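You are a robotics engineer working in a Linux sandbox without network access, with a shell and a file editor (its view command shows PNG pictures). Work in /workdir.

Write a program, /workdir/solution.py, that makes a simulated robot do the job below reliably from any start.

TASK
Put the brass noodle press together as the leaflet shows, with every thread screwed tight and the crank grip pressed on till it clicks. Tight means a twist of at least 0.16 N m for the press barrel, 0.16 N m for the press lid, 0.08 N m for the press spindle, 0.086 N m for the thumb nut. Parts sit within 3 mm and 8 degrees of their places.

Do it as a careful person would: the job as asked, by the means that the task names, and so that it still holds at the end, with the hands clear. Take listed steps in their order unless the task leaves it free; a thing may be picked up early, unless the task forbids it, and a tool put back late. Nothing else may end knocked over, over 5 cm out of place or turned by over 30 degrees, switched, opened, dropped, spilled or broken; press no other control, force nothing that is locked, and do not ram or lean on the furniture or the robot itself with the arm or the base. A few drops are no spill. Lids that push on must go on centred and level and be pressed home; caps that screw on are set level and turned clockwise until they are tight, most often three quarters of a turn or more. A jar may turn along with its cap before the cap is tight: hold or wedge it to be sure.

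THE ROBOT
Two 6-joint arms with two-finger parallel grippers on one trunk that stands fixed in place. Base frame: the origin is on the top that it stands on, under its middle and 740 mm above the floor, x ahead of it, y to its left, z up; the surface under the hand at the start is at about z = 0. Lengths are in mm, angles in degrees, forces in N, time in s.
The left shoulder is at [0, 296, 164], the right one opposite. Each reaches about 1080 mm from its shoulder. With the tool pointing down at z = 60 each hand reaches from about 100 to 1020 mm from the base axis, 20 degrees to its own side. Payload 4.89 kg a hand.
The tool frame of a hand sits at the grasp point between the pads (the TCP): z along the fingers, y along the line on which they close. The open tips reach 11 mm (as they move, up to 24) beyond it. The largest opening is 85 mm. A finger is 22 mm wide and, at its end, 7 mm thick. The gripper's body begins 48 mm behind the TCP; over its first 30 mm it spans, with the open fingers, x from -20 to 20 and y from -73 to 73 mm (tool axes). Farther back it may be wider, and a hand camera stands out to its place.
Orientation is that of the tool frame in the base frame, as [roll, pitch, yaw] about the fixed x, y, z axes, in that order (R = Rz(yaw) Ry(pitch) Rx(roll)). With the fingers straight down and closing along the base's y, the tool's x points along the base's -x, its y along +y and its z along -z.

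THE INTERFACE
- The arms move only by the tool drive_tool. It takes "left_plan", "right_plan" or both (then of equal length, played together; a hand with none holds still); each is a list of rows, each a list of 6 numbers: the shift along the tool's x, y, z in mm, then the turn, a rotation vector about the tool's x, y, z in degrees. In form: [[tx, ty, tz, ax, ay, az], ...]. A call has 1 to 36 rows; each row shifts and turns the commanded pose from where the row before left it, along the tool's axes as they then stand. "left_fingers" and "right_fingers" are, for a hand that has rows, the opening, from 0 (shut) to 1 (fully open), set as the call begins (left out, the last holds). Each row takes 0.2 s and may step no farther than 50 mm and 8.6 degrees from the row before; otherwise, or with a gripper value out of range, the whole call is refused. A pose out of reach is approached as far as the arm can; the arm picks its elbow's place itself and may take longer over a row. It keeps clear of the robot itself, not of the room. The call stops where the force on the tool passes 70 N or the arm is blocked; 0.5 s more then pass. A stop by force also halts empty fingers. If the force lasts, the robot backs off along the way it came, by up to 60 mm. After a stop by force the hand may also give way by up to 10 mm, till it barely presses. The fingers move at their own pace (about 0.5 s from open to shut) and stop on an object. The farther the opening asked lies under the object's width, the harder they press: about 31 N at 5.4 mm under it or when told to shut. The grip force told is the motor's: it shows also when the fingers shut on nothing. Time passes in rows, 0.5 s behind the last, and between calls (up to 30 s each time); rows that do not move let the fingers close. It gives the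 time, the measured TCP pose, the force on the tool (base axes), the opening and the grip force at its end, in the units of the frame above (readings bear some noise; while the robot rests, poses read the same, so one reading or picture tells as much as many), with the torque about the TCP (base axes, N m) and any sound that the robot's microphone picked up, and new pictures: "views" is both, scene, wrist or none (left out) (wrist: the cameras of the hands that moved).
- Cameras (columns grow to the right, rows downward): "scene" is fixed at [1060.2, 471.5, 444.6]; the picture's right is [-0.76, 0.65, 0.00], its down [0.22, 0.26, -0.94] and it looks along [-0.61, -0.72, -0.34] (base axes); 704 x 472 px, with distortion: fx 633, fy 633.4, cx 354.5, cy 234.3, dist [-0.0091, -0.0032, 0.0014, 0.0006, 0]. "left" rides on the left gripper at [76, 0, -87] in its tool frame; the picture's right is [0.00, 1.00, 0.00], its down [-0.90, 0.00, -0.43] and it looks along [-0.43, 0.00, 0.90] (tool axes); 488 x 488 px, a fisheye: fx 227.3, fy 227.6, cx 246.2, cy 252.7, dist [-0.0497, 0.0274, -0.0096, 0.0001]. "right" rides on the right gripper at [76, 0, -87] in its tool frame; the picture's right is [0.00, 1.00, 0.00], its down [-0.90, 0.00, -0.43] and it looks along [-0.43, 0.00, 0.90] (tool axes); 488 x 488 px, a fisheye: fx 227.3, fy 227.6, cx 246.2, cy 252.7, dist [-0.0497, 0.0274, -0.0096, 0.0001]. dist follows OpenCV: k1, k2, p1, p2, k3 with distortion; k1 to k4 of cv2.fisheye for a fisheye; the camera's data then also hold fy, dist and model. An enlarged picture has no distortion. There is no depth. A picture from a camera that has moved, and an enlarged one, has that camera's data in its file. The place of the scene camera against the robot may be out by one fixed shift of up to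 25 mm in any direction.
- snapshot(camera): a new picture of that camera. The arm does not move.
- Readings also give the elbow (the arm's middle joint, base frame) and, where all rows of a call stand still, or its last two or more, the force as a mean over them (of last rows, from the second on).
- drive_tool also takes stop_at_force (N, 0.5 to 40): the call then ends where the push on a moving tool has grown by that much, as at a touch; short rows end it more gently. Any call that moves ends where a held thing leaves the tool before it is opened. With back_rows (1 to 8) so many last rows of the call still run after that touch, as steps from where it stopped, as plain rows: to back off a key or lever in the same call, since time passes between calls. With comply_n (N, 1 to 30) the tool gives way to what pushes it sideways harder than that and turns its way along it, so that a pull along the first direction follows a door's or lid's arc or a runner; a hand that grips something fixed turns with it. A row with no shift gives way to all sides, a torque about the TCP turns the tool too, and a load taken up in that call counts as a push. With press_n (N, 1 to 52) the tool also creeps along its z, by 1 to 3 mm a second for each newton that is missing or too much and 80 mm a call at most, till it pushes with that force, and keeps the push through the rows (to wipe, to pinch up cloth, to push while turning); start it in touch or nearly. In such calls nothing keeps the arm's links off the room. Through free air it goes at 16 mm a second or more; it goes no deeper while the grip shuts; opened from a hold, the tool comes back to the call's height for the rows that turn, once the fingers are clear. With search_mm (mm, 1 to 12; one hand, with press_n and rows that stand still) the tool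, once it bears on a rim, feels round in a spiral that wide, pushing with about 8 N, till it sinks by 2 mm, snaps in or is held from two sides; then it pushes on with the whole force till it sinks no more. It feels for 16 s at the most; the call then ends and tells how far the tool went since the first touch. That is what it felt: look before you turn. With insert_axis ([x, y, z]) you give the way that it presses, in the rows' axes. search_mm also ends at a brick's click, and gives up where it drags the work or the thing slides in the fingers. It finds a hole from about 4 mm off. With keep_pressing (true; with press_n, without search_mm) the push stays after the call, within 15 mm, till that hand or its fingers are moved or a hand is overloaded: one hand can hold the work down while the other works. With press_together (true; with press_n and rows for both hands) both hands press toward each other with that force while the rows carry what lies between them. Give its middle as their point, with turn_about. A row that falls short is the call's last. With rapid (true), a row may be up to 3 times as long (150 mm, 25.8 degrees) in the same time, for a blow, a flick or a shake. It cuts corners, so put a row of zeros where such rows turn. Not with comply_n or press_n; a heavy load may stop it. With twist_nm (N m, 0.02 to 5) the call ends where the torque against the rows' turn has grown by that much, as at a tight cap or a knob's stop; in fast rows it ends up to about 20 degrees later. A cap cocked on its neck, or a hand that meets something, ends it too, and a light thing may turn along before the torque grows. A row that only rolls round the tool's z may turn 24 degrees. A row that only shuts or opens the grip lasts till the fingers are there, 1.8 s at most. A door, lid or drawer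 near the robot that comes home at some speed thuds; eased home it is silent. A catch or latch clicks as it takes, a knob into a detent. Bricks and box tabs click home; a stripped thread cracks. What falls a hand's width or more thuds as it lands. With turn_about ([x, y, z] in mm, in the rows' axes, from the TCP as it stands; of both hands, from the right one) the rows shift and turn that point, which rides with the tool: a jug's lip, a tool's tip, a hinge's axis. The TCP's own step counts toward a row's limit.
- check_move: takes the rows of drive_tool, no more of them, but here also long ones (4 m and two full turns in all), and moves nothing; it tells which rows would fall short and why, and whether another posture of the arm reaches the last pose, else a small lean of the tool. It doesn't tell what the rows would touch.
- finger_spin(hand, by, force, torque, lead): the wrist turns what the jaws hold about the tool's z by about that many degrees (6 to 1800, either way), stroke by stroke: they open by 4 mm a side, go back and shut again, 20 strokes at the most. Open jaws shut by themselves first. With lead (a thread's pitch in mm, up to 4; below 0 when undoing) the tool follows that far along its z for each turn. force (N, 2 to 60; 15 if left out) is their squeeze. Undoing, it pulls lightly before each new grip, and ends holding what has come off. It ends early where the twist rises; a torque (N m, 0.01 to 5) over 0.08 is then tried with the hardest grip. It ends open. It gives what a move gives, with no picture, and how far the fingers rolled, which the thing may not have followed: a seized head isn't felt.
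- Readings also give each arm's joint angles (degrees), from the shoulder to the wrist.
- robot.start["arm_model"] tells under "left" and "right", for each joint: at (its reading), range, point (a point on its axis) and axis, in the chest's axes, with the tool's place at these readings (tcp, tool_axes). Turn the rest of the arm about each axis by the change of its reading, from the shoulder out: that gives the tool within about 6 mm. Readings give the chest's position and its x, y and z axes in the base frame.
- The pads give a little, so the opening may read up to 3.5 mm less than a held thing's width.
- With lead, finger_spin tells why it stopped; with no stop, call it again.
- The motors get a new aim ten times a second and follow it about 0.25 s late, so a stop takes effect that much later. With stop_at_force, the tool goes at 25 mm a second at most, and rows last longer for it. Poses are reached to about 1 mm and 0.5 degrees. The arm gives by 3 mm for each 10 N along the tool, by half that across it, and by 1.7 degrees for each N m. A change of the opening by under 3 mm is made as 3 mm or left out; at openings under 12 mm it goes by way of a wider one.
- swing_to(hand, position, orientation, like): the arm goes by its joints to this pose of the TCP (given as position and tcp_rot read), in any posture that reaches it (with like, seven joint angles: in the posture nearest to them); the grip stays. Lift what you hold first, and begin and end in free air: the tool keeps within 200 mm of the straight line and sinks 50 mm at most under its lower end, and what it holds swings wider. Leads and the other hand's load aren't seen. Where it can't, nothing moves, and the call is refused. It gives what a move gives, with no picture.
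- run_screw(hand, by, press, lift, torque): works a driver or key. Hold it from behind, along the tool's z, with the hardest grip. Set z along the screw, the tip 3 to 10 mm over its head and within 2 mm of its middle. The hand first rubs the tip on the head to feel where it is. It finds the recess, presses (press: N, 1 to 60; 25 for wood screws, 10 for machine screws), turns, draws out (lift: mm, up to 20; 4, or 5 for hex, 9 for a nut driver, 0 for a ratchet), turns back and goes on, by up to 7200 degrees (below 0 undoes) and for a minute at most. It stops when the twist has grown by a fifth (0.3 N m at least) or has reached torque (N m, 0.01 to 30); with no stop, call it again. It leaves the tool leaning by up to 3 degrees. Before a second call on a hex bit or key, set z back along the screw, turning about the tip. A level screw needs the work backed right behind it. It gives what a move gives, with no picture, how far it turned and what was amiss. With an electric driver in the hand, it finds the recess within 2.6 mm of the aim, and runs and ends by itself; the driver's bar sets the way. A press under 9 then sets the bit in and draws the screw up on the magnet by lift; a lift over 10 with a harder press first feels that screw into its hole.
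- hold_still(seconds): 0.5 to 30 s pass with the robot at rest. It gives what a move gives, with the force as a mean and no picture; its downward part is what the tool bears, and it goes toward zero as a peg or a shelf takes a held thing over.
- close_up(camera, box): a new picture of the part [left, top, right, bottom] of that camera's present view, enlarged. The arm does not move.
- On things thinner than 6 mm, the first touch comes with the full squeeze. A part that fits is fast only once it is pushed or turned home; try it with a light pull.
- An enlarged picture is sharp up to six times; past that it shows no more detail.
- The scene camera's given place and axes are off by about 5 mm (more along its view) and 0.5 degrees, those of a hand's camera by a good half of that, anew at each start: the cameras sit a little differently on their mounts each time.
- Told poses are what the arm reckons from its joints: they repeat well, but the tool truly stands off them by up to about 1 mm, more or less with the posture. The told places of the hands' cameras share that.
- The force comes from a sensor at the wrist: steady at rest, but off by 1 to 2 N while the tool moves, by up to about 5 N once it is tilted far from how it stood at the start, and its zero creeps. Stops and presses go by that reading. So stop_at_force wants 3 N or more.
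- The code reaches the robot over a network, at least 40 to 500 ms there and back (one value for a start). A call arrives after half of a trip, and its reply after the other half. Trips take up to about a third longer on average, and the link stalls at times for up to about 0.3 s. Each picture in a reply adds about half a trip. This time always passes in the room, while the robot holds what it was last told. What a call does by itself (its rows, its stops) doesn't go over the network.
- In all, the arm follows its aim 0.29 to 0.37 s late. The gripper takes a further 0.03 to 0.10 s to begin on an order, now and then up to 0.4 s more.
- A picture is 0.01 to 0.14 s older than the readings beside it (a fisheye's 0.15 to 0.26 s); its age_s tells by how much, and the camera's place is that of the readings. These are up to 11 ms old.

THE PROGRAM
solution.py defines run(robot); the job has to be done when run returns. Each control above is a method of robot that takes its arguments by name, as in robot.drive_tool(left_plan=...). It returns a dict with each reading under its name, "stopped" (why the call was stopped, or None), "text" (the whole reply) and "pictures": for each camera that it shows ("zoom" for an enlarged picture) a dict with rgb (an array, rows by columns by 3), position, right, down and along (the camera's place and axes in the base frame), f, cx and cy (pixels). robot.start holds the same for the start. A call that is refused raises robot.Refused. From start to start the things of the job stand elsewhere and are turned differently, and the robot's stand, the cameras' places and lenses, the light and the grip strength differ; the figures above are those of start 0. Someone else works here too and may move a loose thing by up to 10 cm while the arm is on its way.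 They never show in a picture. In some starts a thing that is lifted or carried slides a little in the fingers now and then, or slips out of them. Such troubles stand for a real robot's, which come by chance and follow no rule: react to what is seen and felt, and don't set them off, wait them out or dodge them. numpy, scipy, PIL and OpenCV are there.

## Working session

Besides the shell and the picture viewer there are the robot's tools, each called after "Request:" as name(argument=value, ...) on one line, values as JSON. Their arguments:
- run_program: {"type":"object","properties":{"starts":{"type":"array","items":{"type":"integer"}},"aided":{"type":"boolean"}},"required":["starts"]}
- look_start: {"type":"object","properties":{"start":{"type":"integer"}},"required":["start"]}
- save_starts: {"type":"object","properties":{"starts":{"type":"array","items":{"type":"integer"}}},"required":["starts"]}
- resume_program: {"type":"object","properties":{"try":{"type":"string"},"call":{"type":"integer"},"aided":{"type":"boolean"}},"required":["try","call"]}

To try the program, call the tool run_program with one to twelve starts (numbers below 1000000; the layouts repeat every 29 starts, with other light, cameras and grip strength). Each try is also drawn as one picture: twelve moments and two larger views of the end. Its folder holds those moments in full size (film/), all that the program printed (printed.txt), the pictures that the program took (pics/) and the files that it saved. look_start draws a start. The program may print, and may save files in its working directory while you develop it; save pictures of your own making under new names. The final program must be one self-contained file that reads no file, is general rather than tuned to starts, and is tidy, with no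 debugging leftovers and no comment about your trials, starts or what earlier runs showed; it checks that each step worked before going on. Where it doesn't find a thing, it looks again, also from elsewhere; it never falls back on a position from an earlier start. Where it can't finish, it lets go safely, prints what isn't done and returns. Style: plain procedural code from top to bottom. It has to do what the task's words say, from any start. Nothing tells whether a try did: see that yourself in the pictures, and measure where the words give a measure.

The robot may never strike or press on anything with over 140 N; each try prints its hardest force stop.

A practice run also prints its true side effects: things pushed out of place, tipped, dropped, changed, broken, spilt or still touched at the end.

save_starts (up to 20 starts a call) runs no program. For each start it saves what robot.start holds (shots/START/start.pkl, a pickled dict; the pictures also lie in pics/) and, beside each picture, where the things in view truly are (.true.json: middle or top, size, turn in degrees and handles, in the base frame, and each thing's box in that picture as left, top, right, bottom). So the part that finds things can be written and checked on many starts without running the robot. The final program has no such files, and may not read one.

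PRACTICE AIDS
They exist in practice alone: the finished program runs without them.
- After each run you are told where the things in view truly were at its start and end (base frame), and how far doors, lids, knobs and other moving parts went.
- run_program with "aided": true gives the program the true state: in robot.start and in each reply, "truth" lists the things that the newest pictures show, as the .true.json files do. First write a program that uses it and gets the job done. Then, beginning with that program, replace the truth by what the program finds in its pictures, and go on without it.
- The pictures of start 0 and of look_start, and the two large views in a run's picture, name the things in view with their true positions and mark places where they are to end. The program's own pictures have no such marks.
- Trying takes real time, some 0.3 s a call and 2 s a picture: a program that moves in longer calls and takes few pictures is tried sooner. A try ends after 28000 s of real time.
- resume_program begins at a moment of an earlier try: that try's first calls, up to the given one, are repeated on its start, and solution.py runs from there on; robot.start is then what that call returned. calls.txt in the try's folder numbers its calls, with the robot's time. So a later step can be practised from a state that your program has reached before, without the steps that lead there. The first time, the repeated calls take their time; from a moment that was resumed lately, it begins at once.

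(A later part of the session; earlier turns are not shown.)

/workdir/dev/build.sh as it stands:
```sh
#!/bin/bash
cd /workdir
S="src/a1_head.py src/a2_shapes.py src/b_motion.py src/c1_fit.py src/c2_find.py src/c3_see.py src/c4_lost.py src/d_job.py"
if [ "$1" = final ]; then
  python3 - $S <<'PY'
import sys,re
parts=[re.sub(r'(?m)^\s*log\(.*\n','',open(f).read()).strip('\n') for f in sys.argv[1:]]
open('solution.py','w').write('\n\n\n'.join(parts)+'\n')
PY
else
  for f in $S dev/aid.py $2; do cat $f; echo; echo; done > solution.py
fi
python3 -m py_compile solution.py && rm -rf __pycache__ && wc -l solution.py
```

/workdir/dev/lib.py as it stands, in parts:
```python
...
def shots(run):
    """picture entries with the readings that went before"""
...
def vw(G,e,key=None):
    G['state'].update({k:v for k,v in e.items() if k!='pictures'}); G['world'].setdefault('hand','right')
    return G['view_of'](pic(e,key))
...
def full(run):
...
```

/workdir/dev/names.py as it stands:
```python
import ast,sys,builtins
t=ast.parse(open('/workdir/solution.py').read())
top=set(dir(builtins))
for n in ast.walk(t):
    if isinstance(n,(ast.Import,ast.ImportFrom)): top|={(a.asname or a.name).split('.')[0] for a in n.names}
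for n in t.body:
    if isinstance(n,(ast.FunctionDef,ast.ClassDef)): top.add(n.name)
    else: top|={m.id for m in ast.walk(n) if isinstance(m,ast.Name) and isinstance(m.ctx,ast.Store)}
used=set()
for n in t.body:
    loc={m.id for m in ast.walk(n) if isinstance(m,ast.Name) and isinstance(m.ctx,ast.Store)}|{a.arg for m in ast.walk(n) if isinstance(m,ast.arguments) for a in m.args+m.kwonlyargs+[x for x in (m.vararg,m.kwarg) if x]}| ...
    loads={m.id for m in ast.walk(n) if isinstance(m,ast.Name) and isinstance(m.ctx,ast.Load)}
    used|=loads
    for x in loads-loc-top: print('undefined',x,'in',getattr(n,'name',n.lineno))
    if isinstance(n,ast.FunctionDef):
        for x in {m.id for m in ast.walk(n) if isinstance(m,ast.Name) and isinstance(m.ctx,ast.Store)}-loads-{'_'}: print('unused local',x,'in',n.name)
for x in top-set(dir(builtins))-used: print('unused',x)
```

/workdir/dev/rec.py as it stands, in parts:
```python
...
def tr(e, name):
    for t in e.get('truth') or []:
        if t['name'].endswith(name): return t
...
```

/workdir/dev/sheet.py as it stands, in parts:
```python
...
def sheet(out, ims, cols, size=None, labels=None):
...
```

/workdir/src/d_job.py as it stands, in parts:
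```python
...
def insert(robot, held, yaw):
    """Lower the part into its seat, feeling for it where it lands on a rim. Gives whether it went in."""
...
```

```bash
cd /workdir && cat src/d_job.py
```

```text
# ---------------------------------------------------------------- taking a part

def grasp_point(name, tilt):
    """Where the part's foot is to lie in the tool frame, with the hand so tilted against the part."""
    part = PARTS[name]
    pinch = np.array([-np.clip(0.3 * tilt, -8, 8), 0, tip_reach(part['width'])])
    on_part = [10.0 * (name == 'crank'), 0, part['tips'] if abs(tilt) < 10 else part['low']]
    return pinch - on_part @ facing(0, tilt)


def grasp_place(name, pose, yaw, tilt):
    """Where the TCP is to stand to take a part at this pose."""
    return pose[0] - facing(yaw, tilt) @ grasp_point(name, tilt - lean_toward(pose[1], yaw))


def grasp_choices(name, tilts, tried):
    """Ways to take the part, as (cost, yaw, tilt, opening). Yaws that have been tried in vain cost more."""
    part, foot, posts, choices = PARTS[name], places[name][0], obstacles(name), []
    for tilt in tilts:
        around = heading_of(foot + 120 * np.sin(np.radians(tilt)) * level(90 * side_of(world['hand'])))
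        yaws = around + np.arange(-150, 151, 15.0)
        if name == 'crank':
            yaws = [around + np.clip(wrap(yaw_of(places[name][1]) - around), -171, 171)]
        for yaw in yaws:
            place = grasp_place(name, places[name], yaw, tilt)
            eye = place + facing(yaw, tilt) @ world['mount'][0] + 40 * UP
            sight = np.array([(*(eye + s * (foot + 10 * UP - eye)), 6) for s in np.linspace(0.2, 0.85, 8)])
            cost = (arm_strain(place, yaw, tilt, posts) + 0.2 * tilt + 15 * (tilt > 0)
                    + 6 * (post_gaps(sight, posts).min() < 0) + abs(lean_toward(places[name][1], yaw + 90))
                    + 5 * sum(abs(wrap(yaw - other)) < 40 for other in tried))
            for margin in (8.0, 5.0, 3.0):
                opening = part['width'] + 2 * margin
                tight = hand_strain(place, yaw, tilt, opening, posts) + 1.5 * (8 - margin)
                choices.append((cost + tight, yaw, tilt, opening))
    return choices


def best_grasp(name, tried):
    choices = grasp_choices(name, [0], tried)
    if min(choices)[0] > 15 and name != 'crank' and places[name][0][2] < STAND_PLATE - 10:
        choices += grasp_choices(name, [15, 25, 35, 45], tried)
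    return min(choices)[1:]


def gripping():
    return reading('width') > 5 and reading('gripper_force') > 5


def holding(name):
    return gripping() and abs(reading('width') - PARTS[name]['width']) < 4


def pick(robot, name, tried):
    """Look at the part from close by and take it. Gives how it lies in the hand, or None."""
    part, expected = PARTS[name], places[name]
    yaw, tilt, opening = best_grasp(name, tried)
    hover = (part['bulk'][-1][1] - part['tips'] + 25) * UP
    travel(robot, grasp_place(name, expected, yaw, tilt) + hover, yaw, tilt, opening=opening, rest=1)
    tried.append(yaw)
    pose, share = see_loose(robot, name, places.pop(name), 12)
    if not clear_enough(name, share):
        return None
    places[name] = pose
    if np.linalg.norm(pose[0] - expected[0]) > 4:
        log('MOVED', name, (pose[0] - expected[0]).round(1))
        tried.pop()
        return None
    if name == 'crank':
        yaw += np.clip(wrap(yaw_of(pose[1]) - yaw), -3, 3)
    target = grasp_place(name, pose, yaw, tilt)
    move(robot, target + hover - 15 * UP, yaw, tilt)
    if shift(robot, target, step=5, rest=1, stop_at_force=5):
        pose, share = see_loose(robot, name, pose, 4)
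        if clear_enough(name, share):
            places[name] = pose
            off = (grasp_place(name, pose, yaw, tilt) - measured()[0]) * [1, 1, 0]
            log('centre', name, 'yaw', round(yaw), 'tilt', tilt, 'opening', opening, off.round(2))
                shift(robot, aim[world['hand']][0] + off)
            set_fingers(robot, 0)
            if holding(name):
                tried.pop()
                return see_taken(robot, name)
            set_fingers(robot, opening)
    log('NO GRIP', name, state['stopped'], reading('width'))
    shift(robot, target + hover, step=15)
    return None


def toppled_grasp(name, pose, turn, tilt):
    """Place and yaw of the hand, and the width between the pads, for taking a toppled part across its belt or by its
    ends; the turn counts from the way that its top points. Gives None if the pads would meet it askew."""
    (foot, axes), length = pose, PARTS[name]['bulk'][-1][1]
    yaw = np.degrees(np.arctan2(axes[1, 2], axes[0, 2])) + turn
    tool = facing(yaw, tilt)
    skew = abs(axes[:, 2] @ tool[:, 1])
    width, height = PARTS[name]['belt'] if skew < 0.2 else (length, length / 2)
    if 0.2 <= skew < 0.9 or width > 75:
        return None
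    tip = foot + height * axes[:, 2] + (3 + 0.05 * width) * tool[:, 2]
    tip[2] = max(tip[2], base_of(name, pose)[2] + 2 + 11 * abs(tool[2, 0]))
    place = tip - tip_reach(width) * tool[:, 2]
    heading = heading_of(place - 242 * tool[:, 2])
    return place, heading + wrap(yaw - heading), width


def strain_to_retake(name, pose, posts):
    """How hard it would be to take a part from this pose: from above, or so that it can be stood up."""
    if lean_of(pose[1]) > 20 and name != 'crank':
        tilt = TILTS[1]
        place, yaw, width = toppled_grasp(name, pose, 0, tilt)
    else:
        heading, tilt, width = heading_of(pose[0]), 0, PARTS[name]['width']
        yaw = heading + (wrap(yaw_of(pose[1]) - heading) if name == 'crank' else 90 * side_of(world['hand']))
        place = grasp_place(name, pose, yaw, 0)
    return arm_strain(place, yaw, tilt, posts) + hand_strain(place, yaw, tilt, width + 16, posts)


def resting_place(held, tilt):
    """TCP place and yaw for setting the held part on a free spot of the board where it is easy to take again."""
    name, (middle, board_yaw), now = held['name'], world['board'], stance()
    posts, radius = obstacles(name), 45 if name == 'crank' else PARTS[name]['bulk'][0][0]
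    grid = flat_grid(np.arange(-300, 301, 30), np.arange(-120, 121, 30), BOARD_TOP).reshape(-1, 3)
    spots = middle + grid @ spun(board_yaw).T
    gaps = post_gaps(np.c_[spots, np.full(len(spots), radius)], posts).min(axis=1)
    costs = 0.03 * np.linalg.norm(spots - now[0], axis=1) + np.interp(gaps, [-30, 10, 45], [300, 10, 0])
    best = (np.inf, None, None)
    for cost, spot in zip(np.sort(costs), spots[np.argsort(costs)]):
        for yaw in [now[1], *(heading_of(spot) + np.arange(-150, 151, 30))]:
            total = cost + 0.03 * abs(yaw - now[1])
            if total < best[0]:
                foot, axes = (facing(yaw, tilt) @ part for part in held['pose'])
                place = spot - base_of(name, (foot, axes))
                total += arm_strain(place, yaw, tilt, posts) + strain_to_retake(name, (place + foot, axes), posts)
                total += hand_strain(place, yaw, tilt, reading('width') + 14, posts)
            if total < best[0]:
                way = line(now, (place, yaw, tilt), 60)
                total += 2 * max([0] + [-leaflet_gap(point + 25 * UP, tool, hand_balls(85)) for point, tool in way])
                best = min(best, (total, place, yaw), key=lambda choice: choice[0])
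    log('rest', name, round(best[0], 1), best[1].round(), round(best[2]), round(tilt), 'from', round(now[1]), round(now[2]))
    return best[1:]


def put_down(robot, held, tilt):
    """Set the held part on a free place of the board with the hand so tilted. Notes its place if it then stands."""
    name = held['name']
    target, yaw = resting_place(held, tilt)
    places.pop(name)
    travel(robot, target + 12 * UP, yaw, tilt, held, rest=1)
    if gripping():
        shift(robot, target - 8 * UP, step=2, stop_at_force=3)
    if not gripping():
        log('LOST', name, 'putting down', measured()[0].round())
        return
    rise(robot, 0.5)
    foot, axes = pose_of(held)
    if lean_of(axes) < 10:
        places[name] = (np.r_[foot[:2], BOARD_TOP], spun(yaw_of(axes)))
    log('put down', name, (measured()[0] - target).round(1), round(lean_of(axes)))
    set_fingers(robot, reading('width') + 14)
    rise(robot, PARTS[name]['bulk'][-1][1] - PARTS[name]['tips'] + 35, step=15)


def righting_choices(name, tried):
    """Ways to take a toppled part, as (cost, place, yaw, tilt, opening, last tilt). The last tilt is the hand's for
    setting it down: upright if the hand can turn that far, else on its side."""
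    axes, posts, choices = places[name][1], obstacles(name), []
    for turn, tilt in product(range(0, 360, 30), range(TILTS[0], TILTS[1] + 1, 10)):
        grasp = toppled_grasp(name, places[name], turn, tilt)
        if grasp is None:
            continue
        place, yaw, width = grasp
        lean, by_ends = lean_toward(axes, yaw), width != PARTS[name]['belt'][0]
        last = np.clip(wrap(tilt - lean), *TILTS)
        left = abs(wrap(tilt - lean) - last)
        if by_ends or (left > 8 and abs(lean) < 120):
            last, left = tilt, lean_of(axes)
        cost = (arm_strain(place, yaw, tilt, posts) + 0.05 * abs(tilt) + 15 * by_ends
                + min(left, 8) + left * (0.35 + 0.1 * len(tried)) + 5 * sum(abs(wrap(yaw - t)) < 15 for t in tried))
        for margin in (8.0, 5.0, 3.0):
            tight = hand_strain(place, yaw, tilt, width + 2 * margin, posts) + 1.5 * (8 - margin)
            choices.append((cost + tight, place, yaw, tilt, width + 2 * margin, last))
    return choices


def turn_up(robot, name, tried):
    """Take a toppled part and set it down again: on its foot, or else so that this can be done next."""
    cost, place, yaw, tilt, opening, last = min(righting_choices(name, tried), key=lambda choice: choice[0])
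    log('TURN', name, 'cost', round(cost, 1), place.round(), 'yaw', round(yaw), 'tilt', tilt, round(last), opening)
    tried.append(yaw)
    travel(robot, np.r_[place[:2], aim[world['hand']][0][2]], yaw, opening=opening)
    travel(robot, place + 30 * UP, yaw, tilt, rest=1)
    shift(robot, place, step=5, rest=1, stop_at_force=5)
    if measured()[0][2] < place[2] + 3:
        set_fingers(robot, 0)
    if gripping():
        put_down(robot, in_hand(name, places[name], 0), last)
    else:
        log('NO GRIP', name, state['stopped'], (measured()[0] - place).round(1), reading('width'))
        places.pop(name)
        set_fingers(robot, opening)


# ---------------------------------------------------------------- setting it on the press

def start_yaw(held):
    """The hand's yaw for setting the part on: wound back for a thread, and so that the crank lies along the board."""
    heading, board_yaw = heading_of(world['target']), world['board'][1]
    if held['name'] == 'crank':
        return heading + np.clip(wrap(world['crank yaw'] - heading), -171, 171)
    if held['name'] == 'spindle':
        return heading + 150 - (heading + 150 + held['square'] - board_yaw) % 90
    return heading + (150 if 'pitch' in PARTS[held['name']] else 0)


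def carry(robot, held, yaw):
    """Bring the held part over its seat: low across the board, then up beside the press."""
    name = held['name']
    target = np.r_[world['target'][:2], PARTS[name]['rim'] + 12] - facing(yaw, held['tilt']) @ held['pose'][0]
    start = aim[world['hand']][0]
    away = np.linalg.norm((start - target)[:2])
    if away > 200:
        beside = np.r_[target[:2] + (start - target)[:2] * 160 / away, start[2] + 10]
        posts = obstacles(name)
        near = np.linalg.norm(posts[:, :2] - beside[:2], axis=1) < posts[:, 2] + 70
        beside[2] += max(posts[near, 3], default=BOARD_TOP) - pose_of(held)[0][2]
        if not travel(robot, beside, angles_of()[0], held['tilt'], held):
            return False
    return travel(robot, target, yaw, held['tilt'], held, rest=1)


def insert(robot, held, yaw):
    """Lower the part into its seat, feeling for it where it lands on a rim. Gives whether it went in."""
    name, part, hand = held['name'], PARTS[held['name']], world['hand']
    axes = facing(yaw, held['tilt'])
    above = np.r_[world['target'][:2], part['rim'] + 3.5]
    if not move(robot, above - axes @ held['pose'][0], yaw, held['tilt'], step=3, rest=1, stop_at_force=4):
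        return False
    off = pose_of(held)[0] - above
    way = [aim[hand][0]]
    for height, step in ((part['rim'] - 4, 1.5), (part['stop'] + 5, 4.0), (part['stop'] - 2, 1.2)):
        place = aim[hand][0] - np.r_[0.7 * off[:2], off[2]] + (max(height, part['stop'] - 2) - above[2]) * UP
        if place[2] < way[-1][2]:
            way += straight(way[-1], place, step)
    follow(robot, [(place, axes) for place in way[1:]], stop_at_force=4)
    for options in (dict(press_n=7), dict(press_n=8, search_mm=3)):
        log('down', name, (pose_of(held)[0] - np.r_[above[:2], part['stop']]).round(2), reading('wrist_force'))
        if pose_of(held)[0][2] < part['stop'] + 1.2 or not holding(name):
            break
        follow(robot, [aim[hand]] * 5, insert_axis=[float(v) for v in -axes[2]], **options)
        if part['stop'] + 3 < pose_of(held)[0][2] < part['rim'] - 3:
            rise(robot, part['stop'] - 2 - pose_of(held)[0][2], step=2, stop_at_force=5)
    return holding(name) and pose_of(held)[0][2] < part['stop'] + 2.2


def set_on(robot, held):
    """Carry the part to the press and seat it. Where it won't go in, it is stood on the board again."""
    name, yaw = held['name'], start_yaw(held)
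    for turn in (0, 3, -3):
        if carry(robot, held, yaw + turn) and holding(name):
            see_held(robot, held)
            if insert(robot, held, yaw + turn):
                return True
            log('NOT IN', name, (pose_of(held)[0] - np.r_[world['target'][:2], PARTS[name]['stop']]).round(1))
            if holding(name):
                rise(robot, PARTS[name]['rim'] + 12 - pose_of(held)[0][2], step=5)
        if not holding(name):
            log('LOST', name, measured()[0].round(), 'foot', pose_of(held)[0].round(), state['stopped'])
            places.pop(name)
            return False
    put_down(robot, held, held['tilt'])
    return False


# ---------------------------------------------------------------- making it fast

def turn_down(robot, held, angle, step, **options):
    """Turn the held part clockwise about its own axis, following its thread.
    Gives the angle turned and whether it ran free."""
    (place, yaw, tilt), local = stance(), held['pose'][0]
    foot = place + facing(yaw, tilt) @ local
    if tilt or abs(local[0]) > 2:
        step = min(step, 8.4)
    count = max(1, int(np.ceil(abs(angle) / step)))
    poses = []
    for turned in np.arange(1, count + 1) * angle / count:
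        axes = facing(yaw - turned, tilt)
        poses.append((foot - axes @ local - PARTS[held['name']]['pitch'] * turned / 360 * UP, axes))
    free = follow(robot, poses, **options)
    return yaw - angles_of()[0], free


def regrip(robot, name, turned):
    """Wind the wrist back with open fingers and take the seated part from straight above."""
    part, yaw = PARTS[name], heading_of(world['target']) + 150
    foot = np.r_[world['target'][:2], max(part['stop'] - part['pitch'] * turned / 360, part['home'])]
    set_fingers(robot, part['width'] + 9)
    move(robot, foot - facing(yaw) @ grasp_point(name, 0), yaw, step=10)
    zero = reading('wrist_torque')[2]
    set_fingers(robot, 0)
    return dict(name=name, tilt=0.0, pose=(grasp_point(name, 0), facing(0).T), zero=zero)


def screw_home(robot, name, held):
    """Screw the part down stroke by stroke, then tighten it in small steps, reading the twist at rest.
    A part that isn't held stands in its seat, and its height tells how far it has been turned at the most."""
    part = PARTS[name]
    total, turned = 360 * part['turns'], 0.0
    if held is None:
        turned = 360 * (part['stop'] + 0.7 - places[name][0][2]) / part['pitch']
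    for _ in range(int(total / 280) + 7):
        held = held or regrip(robot, name, turned)
        if not holding(name):
            return False
        room, free, done = angles_of()[0] - heading_of(world['target']) + 150, True, 0.0
        if turned < total - 100:
            angle = min(room if held['tilt'] == 0 else 90, total - 70 - turned)
            done, free = turn_down(robot, held, angle, 23.9, twist_nm=0.1)
            turned, room = turned + done, room - done
        if free and turned >= total - 100 and room > 20:
            done, free = turn_down(robot, held, room, 5.0, twist_nm=0.08)
            turned, room = turned + done, room - done
        log('stroke', name, round(turned), free, pose_of(held)[0].round(1), reading('wrist_force'), reading('wrist_torque')[2], reading('width'))
        if not free and turned < total - 250:
            log('COCKED', name, round(turned), state['stopped'])
            turned += turn_down(robot, held, -min(done + 15, 60), 8.0)[0]
            room = -90
        while not free and room > -10:
            done, _ = turn_down(robot, held, 2.0, 2.0)
            turned, room = turned + done, room - done
            log('  creep', round(turned), reading('wrist_torque')[2], held.get('zero'))
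            if reading('wrist_torque')[2] - held.get('zero', 0.0) >= part['twist']:
                return True
        held = None
    return False


def let_go(robot, name):
    """Open the fingers and draw them up off the part."""
    part = PARTS[name]
    if reading('width') < part['width'] + 4:
        set_fingers(robot, part['width'] + (4 if name == 'piston' else 10))
    top = max(part['stop'] + part['bulk'][-1][1], part['rim'] + 10 * (name == 'crank'))
    rise_to(robot, top + 50, step=10)


def press_grip(robot):
    """Push the grip home with the shut finger tips, harder if need be, till it clicks."""
    top = PARTS['grip']['stop'] + PARTS['grip']['bulk'][-1][1]
    over = np.r_[world['target'][:2], top + tip_reach(0) + 12]
    for force in (27, 36, 45):
        move(robot, over, angles_of()[0], opening=0, rest=3)
        if rise(robot, -18, step=2, stop_at_force=4):
            break
        follow(robot, [aim[world['hand']]] * 10, press_n=force)
        log('pressed', force, measured()[0].round(1), world['clicked'])
        if world['clicked']:
            break
    rise_to(robot, over[2] + 15, step=15)
    return world['clicked']


# ---------------------------------------------------------------- the job

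def seated(name, height):
    """Whether the part was last seen straight on its seat, no higher than this."""
    if name not in places:
        return False
    foot, axes = places[name]
    return (np.linalg.norm((foot - world['target'])[:2]) < 3 and PARTS[name]['home'] - 3 < foot[2] < height
            and lean_of(axes) < (10 if name == 'crank' else 5))


def fit_part(robot, name):
    """Fetch one part, set it on and make it fast, starting over where a step didn't work."""
    part, tried = PARTS[name], []
    world['clicked'] = False
    for _ in range(12):
        if name not in places and not search(robot, name):
            return False
        held = None
        if name != 'crank' and lean_of(places[name][1]) > 20:
            turn_up(robot, name, tried)
            continue
        if not seated(name, part['stop'] + 2.5):
            held = pick(robot, name, tried)
            if held is not None and abs(held['tilt']) > 10:
                put_down(robot, held, held['tilt'])
                continue
            if held is None or not set_on(robot, held):
                continue
        fast = screw_home(robot, name, held) if 'pitch' in part else True
        let_go(robot, name)
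        if name == 'grip':
            fast = press_grip(robot)
        see_on_press(robot, name)
        if fast and seated(name, part['home'] + 2.5):
            return True
        log('NOT FAST', name, fast, places.get(name, [None])[0])
    return False


def aim_at_next(robot, name):
    """Take the place of the next seat from the part that has just been fitted."""
    foot, axes = places[name]
    if name in ('barrel', 'lid', 'spindle'):
        world['target'] = foot + PARTS[name]['bulk'][-1][1] * axes[:, 2]
    if name == 'spindle':
        world['crank yaw'] = world['board'][1] + wrap(world['square'] - world['board'][1], 90)
    if name == 'nut':
        see_pin(robot)
    log('target', world['target'].round(2), world.get('crank yaw'))


def withdraw(robot):
    """Set down whatever is still held, and lift the open hand clear."""
    aim[world['hand']] = measured()
    if gripping():
        rise(robot, 20 - measured()[0][2], step=5, stop_at_force=4)
        set_fingers(robot, reading('width') + 10)
    rise_to(robot, 340, step=20)


def run(robot):
    read(robot.start)
    world['hand'] = 'right'
    world['base'] = {}
    for hand in ('left', 'right'):
        aim[hand] = measured(hand)
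        world['base'][hand] = np.array(state['chest position']) + state['arm_model'][hand]['point'][0]
    try:
        if look_around(robot):
            for name in ORDER:
                if not fit_part(robot, name):
                    break
                fitted.append(name)
                aim_at_next(robot, name)
    except robot.Refused as refusal:
        print('A move was refused:', refusal)
    withdraw(robot)
    missing = [name for name in ORDER if name not in fitted]
    print('Not fitted: ' + ', '.join(missing) if missing else 'The press is assembled.')
```

```bash
cd /workdir && dev/build.sh final && python3 dev/names.py; cat dev/aid.py; cat dev/lib.py; cat dev/t_any.py
```

```text
1515 solution.py
unused local d in see_held
unused local cost in turn_up
unused run


# ================================================================ development aids
import pickle
RECORD = []
LOG = open('log.txt', 'w')


def log(*a):
    print('%.0f' % state.get('t', 0), *a, file=LOG, flush=True)
    if str(a[0]).isupper():
        print('%.0f' % state.get('t', 0), *[str(x)[:150] for x in a])


def truth(name):
    for t in state.get('truth') or []:
        if t['name'].endswith(name):
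            return t


def miss(name, pose):
    t = truth(name)
    if t is None:
        return None
    c = np.array(t['centre'], float)
    foot = np.r_[c[:2] - (31.3 * level(t['yaw'])[:2] if name == 'crank' else 0), t['foot_top_z'][0]]
    return 'err %s tilt %s' % ((pose[0] - foot).round(1), t['tilt'])


class Recorder:
    def __init__(self, robot):
        self.robot, self.start, self.Refused = robot, robot.start, robot.Refused
        self.tag = ''
        self.keep('start', {}, robot.start)

    def keep(self, method, kw, r):
        e = {k: v for k, v in r.items() if k != 'pictures'}
        e.update(method=method, kw=kw, tag=TAG[-1], pictures={})
        for k, c in (r.get('pictures') or {}).items():
            e['pictures'][k] = dict(c, rgb=cv2.imencode('.png', c['rgb'])[1].tobytes())
        RECORD.append(e)
        extra = [l for l in r['text'].split('\n') if not l.startswith(('t:', 'left_', 'right_', 'chest')) and 'joints allow' not in l]
        if method == 'drive_tool' and (r['stopped'] or extra):
            print('%.0f' % r['t'], '   .', {k: v for k, v in kw.items() if 'plan' not in k}, ' / '.join(extra).replace('; the commanded pose now lies on the row\'s line, as far along as the tool got', '').replace(' (right hand)', '')[:300], file=LOG, flush=True)

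    def __getattr__(self, method):
        def call(**kw):
            kw = {k: v for k, v in kw.items() if v is not None}
            r = getattr(self.robot, method)(**kw)
            self.keep(method, kw, r)
            return r
        return call


TAG = ['']


def tagged(fn):
    def wrapped(*a, **k):
        what = [x if isinstance(x, str) else x['name'] for x in a if isinstance(x, str) or (isinstance(x, dict) and 'name' in x)]
        TAG.append(' '.join([fn.__name__] + what))
        try:
            return fn(*a, **k)
        finally:
            TAG.pop()
    return wrapped


for _n in [n for n in list(globals()) if n.startswith('see_') or n in ('search', 'look_around', 'calibrate', 'survey')]:
    globals()[_n] = tagged(globals()[_n])
_run = run


def run(robot):
    try:
        _run(Recorder(robot))
    except Exception:
        import traceback
        print(traceback.format_exc(), file=LOG, flush=True)
        print('CRASH', traceback.format_exc()[-120:])
    finally:
        pickle.dump(RECORD, open('record.pkl', 'wb'))
import sys, os, glob, pickle, numpy as np, cv2
sys.path.insert(0,'/workdir/dev')
from rec import *; from sheet import sheet
def build(*files):
    G={}
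    for f in files: exec(compile(open('/workdir/src/'+f).read(), f, 'exec'), G)
    return G
_cache={}
def shots(run):
    """picture entries with the readings that went before"""
    if run not in _cache:
        out=[]; st={}
        for i,e in enumerate(load(run)):
            st={**st, **{k:v for k,v in e.items() if k.startswith(('right_','left_','chest','arm_model','t'))and k not in('truth','tag','text')}}
            if e.get('pictures'): out.append(dict(st, i=i, tag=e['tag'], method=e['method'], truth=e.get('truth'), pictures=e['pictures']))
        _cache[run]=out
    return _cache[run]
def vw(G,e,key=None):
    G['state'].update({k:v for k,v in e.items() if k!='pictures'}); G['world'].setdefault('hand','right')
    return G['view_of'](pic(e,key))
def draw(G,name,pose,view,col=(0,255,255),im=None):
    im=view['rgb'].copy() if im is None else im
    p,w=G['outline'](name,pose,view)
    if len(p):
        at,n=G['traced'](view,pose,p,w)
        for a in at: cv2.circle(im,(int(a[0]*16),int(a[1]*16)),14,col,-1,cv2.LINE_AA,4)
    return im

def lever0(G,run):
    e=shots(run)[0]; c=pic(e,'right'); G['state'].update({k:v for k,v in e.items() if k!='pictures'}); p,R=G['measured']('right')
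    return R.T@(c['position']-p), np.eye(3)

SRC=('a1_head.py','a2_shapes.py','b_motion.py','c1_fit.py','c2_find.py','c3_see.py','d_job.py')
def full(run):
    import re
    G=build(*[f for f in sorted(os.listdir('/workdir/src')) if f.endswith('.py')]); G['log']=lambda *a:None; G['miss']=lambda *a:None
    txt=open(run+'/log.txt').read(); c=np.array(re.search(r'calibrate \[([^\]]*)\]',txt).group(1).split(),float)
    e0,_=lever0(G,run); W=G['world']; W['hand']='right'
    W['mount']=(e0+c[:3],G['Rotation'].from_rotvec(c[3:6],degrees=True).as_matrix())
    S=shots(run); cam=pic(S[0],'right'); p,tool=G['measured']('right')
    W['lens']=dict(cam,axes=tool.T@G['camera_axes'](cam),size=len(cam['rgb']))
    W['base']={h:np.array(S[0]['chest position'])+S[0]['arm_model'][h]['point'][0] for h in('left','right')}
    W['target']=np.r_[c[6:8],0]; G['places']['stand']=(W['target'],np.eye(3))
    m=re.search(r'board \(array\(\[([^\]]*)\]\), (?:np.float64\()?([-\d.]+)',txt)
    W['board']=(np.array(m.group(1).split(','),float),float(m.group(2)))
    m=re.findall(r'leaflet \[([^\]]*)\] ([-\d.]+)',txt)
    if m: W['leaflet']=G['leaflet_points'](np.array(m[-1][0].split(),float),float(m[-1][1]))
    return G
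import sys,time,re; sys.path.insert(0,'/workdir/dev')
from lib import *
def cases(runs):
    for run in runs:
        S=shots(run)
        for a,b in zip(S,S[1:]):
            if a['tag'].startswith('see_fallen') and b['tag']==a['tag'] and b['i']==a['i']+2 and not a.get('used'):
                b['used']=True; yield run,a['tag'].split()[1],[a,b]
        for n in 'die barrel piston lid spindle crank nut grip'.split():
            E=[e for e in S if e['tag']=='drop '+n]
            if len(E)==4: yield run,n,E[2:]
def centre_of(G,views):
    A=sum(np.eye(3)-np.outer(v['axes'][:,2],v['axes'][:,2]) for v in views); b=sum((np.eye(3)-np.outer(v['axes'][:,2],v['axes'][:,2]))@v['position'] for v in views)
    return np.linalg.solve(A,b)
if __name__=='__main__':
  names=sys.argv[1].split(','); verbose=os.environ.get('V'); ims=[];labs=[]
  runs=[r for p in sys.argv[2:] for r in sorted(glob.glob('/workdir/runs/'+p))]
  Gs={}
  for run,n,E in cases(runs):
        if n not in names: continue
        G=Gs.get(run) or Gs.setdefault(run,full(run))
        t=tr(E[0],n) or tr(E[1],n); views=[vw(G,e) for e in E]; spot=centre_of(G,views)
        there=t and np.linalg.norm((np.array(t['centre'])-spot)[:2])<22
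        if not there and not os.environ.get('ALL'): continue
        fits=[]; ev=G.setdefault('_ev',G['evidence'])
        def e2(name,pose,share,views):
            v=ev(name,pose,share,views); fits.append((v,share,G['lean_of'](pose[1]))); return v
        G['evidence']=e2; t0=time.time()
        pose,share=G['any_pose'](n,spot,views)
        mid=pose[0]+pose[1]@([31.3,0,15.5] if n=='crank' else [0,0,G['PARTS'][n]['bulk'][-1][1]/2])
        ok=there and abs(G['lean_of'](pose[1])-t['tilt'])<4 and np.linalg.norm(mid-t['centre'])<2.8
        print('ok ' if ok else 'BAD' if there else 'none',run[-11:],E[0]['i'],n,t and t['tilt'],'%.0fs'%(time.time()-t0),' | '.join('e%.1f s%.2f L%.0f'%f for f in sorted(fits,reverse=True)[:9 if verbose else 2]),flush=True)
        if not ok: ims+=[draw(G,'whole '+n,pose,v) for v in views]; labs+=[run[-11:]+n]*2
  if ims: sheet('/workdir/tmp/s_%s.png'%names[0],ims,6,260,labs)
```

Request:
run_program(starts=[46,47])

```text
start 46: the program ran to its end; ended at 620 s after 336 calls; force stops 0; side effects: none; picture: runs/024_start46/film.png
truly, at the start (base frame, mm): noodle die middle [437.0, -213.0, 20.0], turned 38.0 degrees; press piston middle [697.0, -422.0, 42.0], turned 135.0 degrees; press crank middle [635.0, 31.0, 36.0], turned 90.0 degrees; press barrel middle [435.0, -367.0, 55.0], turned 8.0 degrees; press lid middle [535.0, -339.0, 26.0], turned -155.0 degrees; press spindle middle [696.0, -144.0, 42.0], turned -6.0 degrees; thumb nut middle [545.0, 14.0, 20.0], turned 126.0 degrees; crank grip middle [613.0, 119.0, 32.0], turned 111.0 degrees; maize cup middle [280.0, -680.0, 168.0], turned -90.0 degrees; press stand middle [565.0, -160.0, 40.0], turned 90.0 degrees; tambi press work board middle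 [555.0, -160.0, 20.0], turned 90.0 degrees
truly, at the end (base frame, mm): noodle die middle [565.0, -159.0, 70.0], turned 40.0 degrees; press piston middle [565.0, -159.0, 108.0], turned 151.0 degrees; press crank middle [566.0, -128.0, 194.0], turned 89.0 degrees; press barrel middle [565.0, -159.0, 105.0], turned 9.0 degrees; press lid middle [565.0, -159.0, 151.0], turned 22.0 degrees; press spindle middle [565.0, -159.0, 170.0], turned 90.0 degrees; thumb nut middle [565.0, -159.0, 196.0], turned -166.0 degrees; crank grip middle [566.0, -96.0, 208.0], turned 97.0 degrees; press stand middle [565.0, -159.0, 40.0], turned 90.0 degrees; tambi press work board middle [555.0, -160.0, 20.0], turned 90.0 degrees; tambi press leaflet middle [223.0, -103.0, 133.0], turned 101.0 degrees
The press is assembled.

start 47: the program ran to its end; ended at 570 s after 326 calls; force stops 0; side effects: none; picture: runs/024_start47/film.png
truly, at the start (base frame, mm): noodle die middle [682.0, -112.0, 20.0], turned 39.0 degrees; press piston middle [387.0, -261.0, 42.0], turned -7.0 degrees; press crank middle [635.0, 31.0, 36.0], turned 90.0 degrees; press barrel middle [643.0, -365.0, 55.0], turned 146.0 degrees; press lid middle [603.0, -463.0, 26.0], turned -13.0 degrees; press spindle middle [616.0, 140.0, 42.0], turned -117.0 degrees; thumb nut middle [550.0, 99.0, 20.0], turned -92.0 degrees; crank grip middle [544.0, 9.0, 32.0], turned -165.0 degrees; press stand middle [565.0, -160.0, 40.0], turned 90.0 degrees; tambi press work board middle [555.0, -160.0, 20.0], turned 90.0 degrees; tambi press leaflet middle [211.0, -127.0, 133.0], turned 88.0 degrees; maize cup middle [280.0, -680.0, 168.0], turned -90.0 degrees
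truly, at the end (base frame, mm): noodle die middle [565.0, -160.0, 70.0], turned 38.0 degrees; press piston middle [565.0, -160.0, 108.0], turned 2.0 degrees; press crank middle [583.0, -134.0, 194.0], turned 54.0 degrees; press barrel middle [565.0, -160.0, 105.0], turned 136.0 degrees; press lid middle [565.0, -160.0, 151.0], turned 162.0 degrees; press spindle middle [565.0, -160.0, 170.0], turned 145.0 degrees; thumb nut middle [565.0, -160.0, 196.0], turned -61.0 degrees; crank grip middle [602.0, -108.0, 208.0], turned -177.0 degrees; press stand middle [565.0, -160.0, 40.0], turned 89.0 degrees; tambi press work board middle [555.0, -160.0, 20.0], turned 90.0 degrees
The press is assembled.
```

```bash
cd /workdir && for s in 11 5; do echo == $s; grep -E "drop |spots|FALLEN|TURN|NO GRIP|LOST|SURVEY|survey|put down|rest " runs/023_start$s/log.txt | sed -e 's/array(//g; s/np.float64//g; s/  */ /g' | cut -c1-230 | head -48; done
```

```text
== 11
46 survey missing []
64 drop die 80 [727. -99. 78.]
68 LOST die [ 723. -127. 132.] foot [ 723. -127. 101.] None
72 spots [((0.13), [370., -97., 20.])), ((0.06), [ 423., -584., 20.])), ((0.05), [580., 258., 20.])), ((0.03), [738., 96., 20.]))]
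78 FALLEN die [ 366.1 -102.8 -2. ] lean 70.1 0.33 ([637.0, 42.0, -732.0], 0)
108 FALLEN die [ 402.5 -599.8 22.6] lean 81.2 0.52 ([637.0, 42.0, -732.0], 0)
108 TURN die cost 105.5 [ 403. -585. 60.] yaw -90 tilt -45 -45 32.0
137 NO GRIP die stopped in row 2 (right hand): the force on the tool changed by as much as was asked; the commanded pose now lies on the row's line, as far along as the tool got [ 1.7 2.9 84.7] 37.6
146 spots [((0.16), [ 328., -310., 20.])), ((0.13), [ 281., -289., 20.])), ((0.04), [ 286., -243., 20.])), ((0.02), [ 570., -116., 20.])), ((0.01), [ 559., -171., 20.])), ((0.01), [ 558., -149., 20.])), ((0.01), [ 599., -169., 20.
152 FALLEN die [ 335.1 -327.4 9.4] lean 71.8 0.46 ([637.0, 42.0, -732.0], 0)
178 FALLEN die [ 277.5 -279.7 17.8] lean 95.9 0.5 ([637.0, 42.0, -732.0], 0)
206 FALLEN die [ 295.3 -224.1 27.7] lean 107.7 0.54 ([637.0, 42.0, -732.0], 0)
206 TURN die cost 57.8 [ 300. -224. 64.] yaw -4 tilt 25 25 62.0
235 NO GRIP die None [-0.5 0.4 0.3] 0.0
241 spots [((0.13), [373., -40., 20.])), ((0.09), [ 736., -435., 20.])), ((0.03), [580., 263., 20.])), ((0.02), [738., 94., 20.]))]
248 FALLEN die [360.8 -20.6 22.1] lean 74.2 0.25 ([637.0, 42.0, -732.0], 0)
282 FALLEN die [ 739.1 -455.4 8.6] lean 84.1 0.73 ([637.0, 42.0, -732.0], 0)
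282 TURN die cost 108.0 [ 752. -455. 43.] yaw 0 tilt 45 -39 62.0
317 NO GRIP die None [0.2 1.7 1.2] 0.0
324 spots [((0.12), [ 329., -321., 20.])), ((0.09), [ 725., -423., 20.])), ((0.04), [ 291., -628., 20.])), ((0.04), [ 535., -150., 20.])), ((0.03), [ 570., -123., 20.])), ((0.03), [ 612., -154., 20.])), ((0.03), [ 290., -273., 20.
330 FALLEN die [ 348.4 -333. -2.2] lean 101.8 0.49 ([637.0, 42.0, -732.0], 0)
362 FALLEN die [ 7.387e+02 -4.434e+02 6.000e-01] lean 81.1 0.62 ([637.0, 42.0, -732.0], 0)
362 TURN die cost 108.5 [ 752. -443. 35.] yaw 0 tilt 45 -36 62.0
396 NO GRIP die None [0.1 1.2 2.3] 0.0
402 spots [((0.19), [ 724., -375., 20.])), ((0.13), [ 330., -374., 20.])), ((0.06), [ 622., -168., 20.])), ((0.03), [ 554., -138., 20.])), ((0.03), [ 603., -175., 20.])), ((0.03), [ 294., -277., 20.])), ((0.01), [ 282., -632., 20.
408 FALLEN die [ 734.8 -359.2 15.6] lean 92.3 0.68 ([637.0, 42.0, -732.0], 0)
408 TURN die cost 79.5 [ 724. -359. 52.] yaw 1 tilt -35 55 62.0
440 NO GRIP die None [ 0.1 0.1 -1.1] 0.0
447 spots [((0.23), [ 726., -374., 20.])), ((0.13), [ 330., -373., 20.])), ((0.07), [ 631., -166., 20.])), ((0.05), [ 543., -148., 20.])), ((0.04), [ 602., -175., 20.])), ((0.03), [ 570., -124., 20.])), ((0.03), [ 295., -277., 20.
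452 FALLEN die [ 735.1 -359.6 11.4] lean 91.4 0.63 ([637.0, 42.0, -732.0], 0)
452 TURN die cost 84.1 [ 724. -359. 48.] yaw -1 tilt -35 55 62.0
483 NO GRIP die None [-0.4 0. 0.1] 0.0
490 spots [((0.23), [ 725., -375., 20.])), ((0.14), [ 346., -384., 20.])), ((0.06), [ 503., -194., 20.])), ((0.05), [ 526., -149., 20.])), ((0.05), [ 591., -160., 20.])), ((0.03), [ 296., -278., 20.])), ((0.01), [ 340., -579., 20.
496 FALLEN die [ 7.357e+02 -3.620e+02 -5.000e-01] lean 92.0 0.66 ([637.0, 42.0, -732.0], 0)
496 TURN die cost 99.3 [ 724. -362. 36.] yaw 0 tilt -35 55 62.0
527 NO GRIP die None [0.4 0.3 0.5] 0.0
534 spots [((0.23), [ 726., -373., 20.])), ((0.13), [ 330., -335., 20.])), ((0.06), [ 618., -193., 20.])), ((0.05), [ 541., -150., 20.])), ((0.05), [ 602., -174., 20.])), ((0.03), [ 503., -190., 20.])), ((0.03), [ 570., -124., 20.
539 FALLEN die [ 735.2 -359.1 16.4] lean 92.4 0.63 ([637.0, 42.0, -732.0], 0)
539 TURN die cost 94.4 [ 724. -359. 53.] yaw 0 tilt -35 55 62.0
571 NO GRIP die None [-0.1 0.6 0.1] 0.0
578 spots [((0.23), [ 726., -373., 20.])), ((0.13), [ 330., -334., 20.])), ((0.08), [ 622., -191., 20.])), ((0.05), [ 552., -173., 20.])), ((0.04), [ 603., -174., 20.])), ((0.04), [ 510., -117., 20.])), ((0.03), [ 570., -121., 20.
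583 FALLEN die [ 734.5 -357.9 22. ] lean 91.4 0.7 ([637.0, 42.0, -732.0], 0)
583 TURN die cost 92.6 [ 723. -358. 58.] yaw -1 tilt -35 55 62.0
615 NO GRIP die None [ 0.2 -0.3 0.4] 0.0
622 spots [((0.24), [ 725., -373., 20.])), ((0.15), [ 477., -584., 20.])), ((0.13), [ 330., -334., 20.])), ((0.07), [ 630., -177., 20.])), ((0.05), [ 523., -149., 20.])), ((0.04), [ 603., -174., 20.])), ((0.03), [ 516., -188., 20.
628 FALLEN die [ 734.1 -362.2 22.8] lean 91.1 0.65 ([637.0, 42.0, -732.0], 0)
628 TURN die cost 98.4 [ 723. -362. 59.] yaw 0 tilt -35 55 62.0
660 NO GRIP die None [-0.6 0.1 0.2] 0.0
== 5
40 survey missing []
56 drop die 88 [ 597. -335. 81.]
60 LOST die [ 602. -305. 142.] foot [ 601. -306. 113.] None
64 spots [((0.38), [ 633., -350., 20.])), ((0.13), [ 315., -341., 20.])), ((0.08), [331., -49., 20.])), ((0.04), [ 357., -607., 20.])), ((0.01), [ 571., -125., 20.])), ((0.01), [464., 205., 20.]))]
69 FALLEN die [ 635.1 -352.9 11.9] lean 0.1 0.8 ([635.0, -353.0, 20.0], 0)
125 drop barrel 55 [ 436. -146. 51.]
128 LOST barrel [ 451. -213. 138.] foot [ 451. -213. 55.] None
132 spots [((0.08), [ 384., -186., 40.])), ((0.05), [ 499., -428., 40.])), ((0.04), [421., 215., 40.])), ((0.04), [ 497., -445., 40.])), ((0.03), [577., 278., 40.])), ((0.01), [725., 268., 40.]))]
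138 FALLEN barrel [ 400.9 -206. -7. ] lean 65.0 0.3 ([435.0, -212.0, 42.0], 94)
173 FALLEN barrel [ 505.9 -440.7 7.1] lean 50.7 0.19 ([435.0, -212.0, 42.0], 94)
211 FALLEN barrel [427.2 217. 11.4] lean 83.2 0.23 ([435.0, -212.0, 42.0], 94)
244 spots [((0.09), [ 385., -209., 40.])), ((0.01), [467., 176., 40.]))]
251 FALLEN barrel [ 402.4 -219.7 14.2] lean 63.1 0.16 ([435.0, -212.0, 42.0], 94)
287 FALLEN barrel [462.6 197.9 25.7] lean 100.8 0.19 ([435.0, -212.0, 42.0], 94)
321 spots [((0.21), [ 441., -235., 40.])), ((0.04), [ 302., -344., 40.])), ((0.04), [ 332., -324., 40.])), ((0.03), [ 479., -583., 40.])), ((0.02), [500., -4., 40.])), ((0.02), [ 595., -127., 40.]))]
327 FALLEN barrel [ 451.9 -222.6 32.2] lean 52.1 0.28 ([435.0, -212.0, 42.0], 94)
362 FALLEN barrel [ 305. -333.4 -1.4] lean 90.4 0.21 ([435.0, -212.0, 42.0], 94)
396 FALLEN barrel [ 335.3 -332.4 -13.1] lean 72.7 0.31 ([435.0, -212.0, 42.0], 94)
431 spots [((0.11), [ 558., -124., 40.])), ((0.06), [615., -84., 40.])), ((0.06), [333., -50., 40.])), ((0.04), [516., -85., 40.]))]
437 FALLEN barrel [ 571.5 -142.7 12.3] lean 75.3 0.33 ([435.0, -212.0, 42.0], 94)
472 FALLEN barrel [ 609.6 -107.1 33.7] lean 96.0 0.16 ([435.0, -212.0, 42.0], 94)
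507 FALLEN barrel [332.1 -29.6 -2.3] lean 73.0 0.33 ([435.0, -212.0, 42.0], 94)
563 SURVEY missing ['barrel']
```

```bash
cd /workdir && cat dev/rec.py dev/sheet.py; cat > dev/t_spots2.py <<'EOF'
import sys; sys.path.insert(0,'/workdir/dev')
from lib import *
def pairs(run):
    """(name, before, after) for each wide view of a search"""
    S=shots(run); G=full(run)
    over=[e for e in S if e['tag']=='survey' and e['method']=='snapshot'][:4]
    for e in S:
        if e['tag'].startswith('search') and e['method']=='snapshot':
            b=min(over,key=lambda o:np.linalg.norm(np.array(o['right_position'])-e['right_position'])+np.linalg.norm(np.sin(np.radians(np.array(o['right_tcp_rot'])-e['right_tcp_rot'])/2))*100)
            yield G,e['tag'].split()[1],b,e
if __name__=='__main__':
    run='/workdir/runs/'+sys.argv[1]; ims=[];labs=[]
    sel=[int(x) for x in sys.argv[2].split(',')]
    for k,(G,n,b,e) in enumerate(pairs(run)):
        if k not in sel: continue
        vb,ve=vw(G,b),vw(G,e); t=tr(e,n)
        a=ve['rgb'].copy()
        if t: cv2.circle(a,tuple(int(x) for x in G['pixels'](ve,np.array(t['centre'],float))),22,(255,0,0),1)
        ims+=[vb['rgb'],a]; labs+=['%d before'%k,'%d after %s t=%d'%(k,n,e['t'])]
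    sheet('/workdir/tmp/s.png',ims,4,488,labs)
EOF
python3 dev/t_spots2.py 023_start5 1,2,3,4
```

```text
import pickle, glob, numpy as np, cv2
def load(path):
    R = pickle.load(open(path + '/record.pkl', 'rb'))
    return R
def pic(e, key=None):
    c = dict(e['pictures'][key or list(e['pictures'])[0]])
    c['rgb'] = cv2.imdecode(np.frombuffer(c['rgb'], np.uint8), 1)
    return c
def tr(e, name):
    for t in e.get('truth') or []:
        if t['name'].endswith(name): return t
RUNS = sorted(glob.glob('/workdir/runs/01[67]_start*'))
import cv2, numpy as np
def sheet(out, ims, cols, size=None, labels=None):
    L=[]
    for i,im in enumerate(ims):
        im=np.ascontiguousarray(im[:,:,::-1]) if im.ndim==3 else cv2.cvtColor(im,cv2.COLOR_GRAY2BGR)
        if size:
            s=size/max(im.shape[:2]); im=cv2.resize(im,None,fx=s,fy=s,interpolation=cv2.INTER_AREA if s<1 else cv2.INTER_CUBIC)
        if labels: cv2.putText(im,str(labels[i]),(4,14),0,0.45,(255,0,255),1)
        L.append(im)
    h=max(i.shape[0] for i in L); w=max(i.shape[1] for i in L)
    L=[cv2.copyMakeBorder(i,0,h-i.shape[0],0,w-i.shape[1],0) for i in L]
    while len(L)%cols: L.append(L[0]*0)
    cv2.imwrite(out,np.vstack([np.hstack(L[i:i+cols]) for i in range(0,len(L),cols)]))
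```

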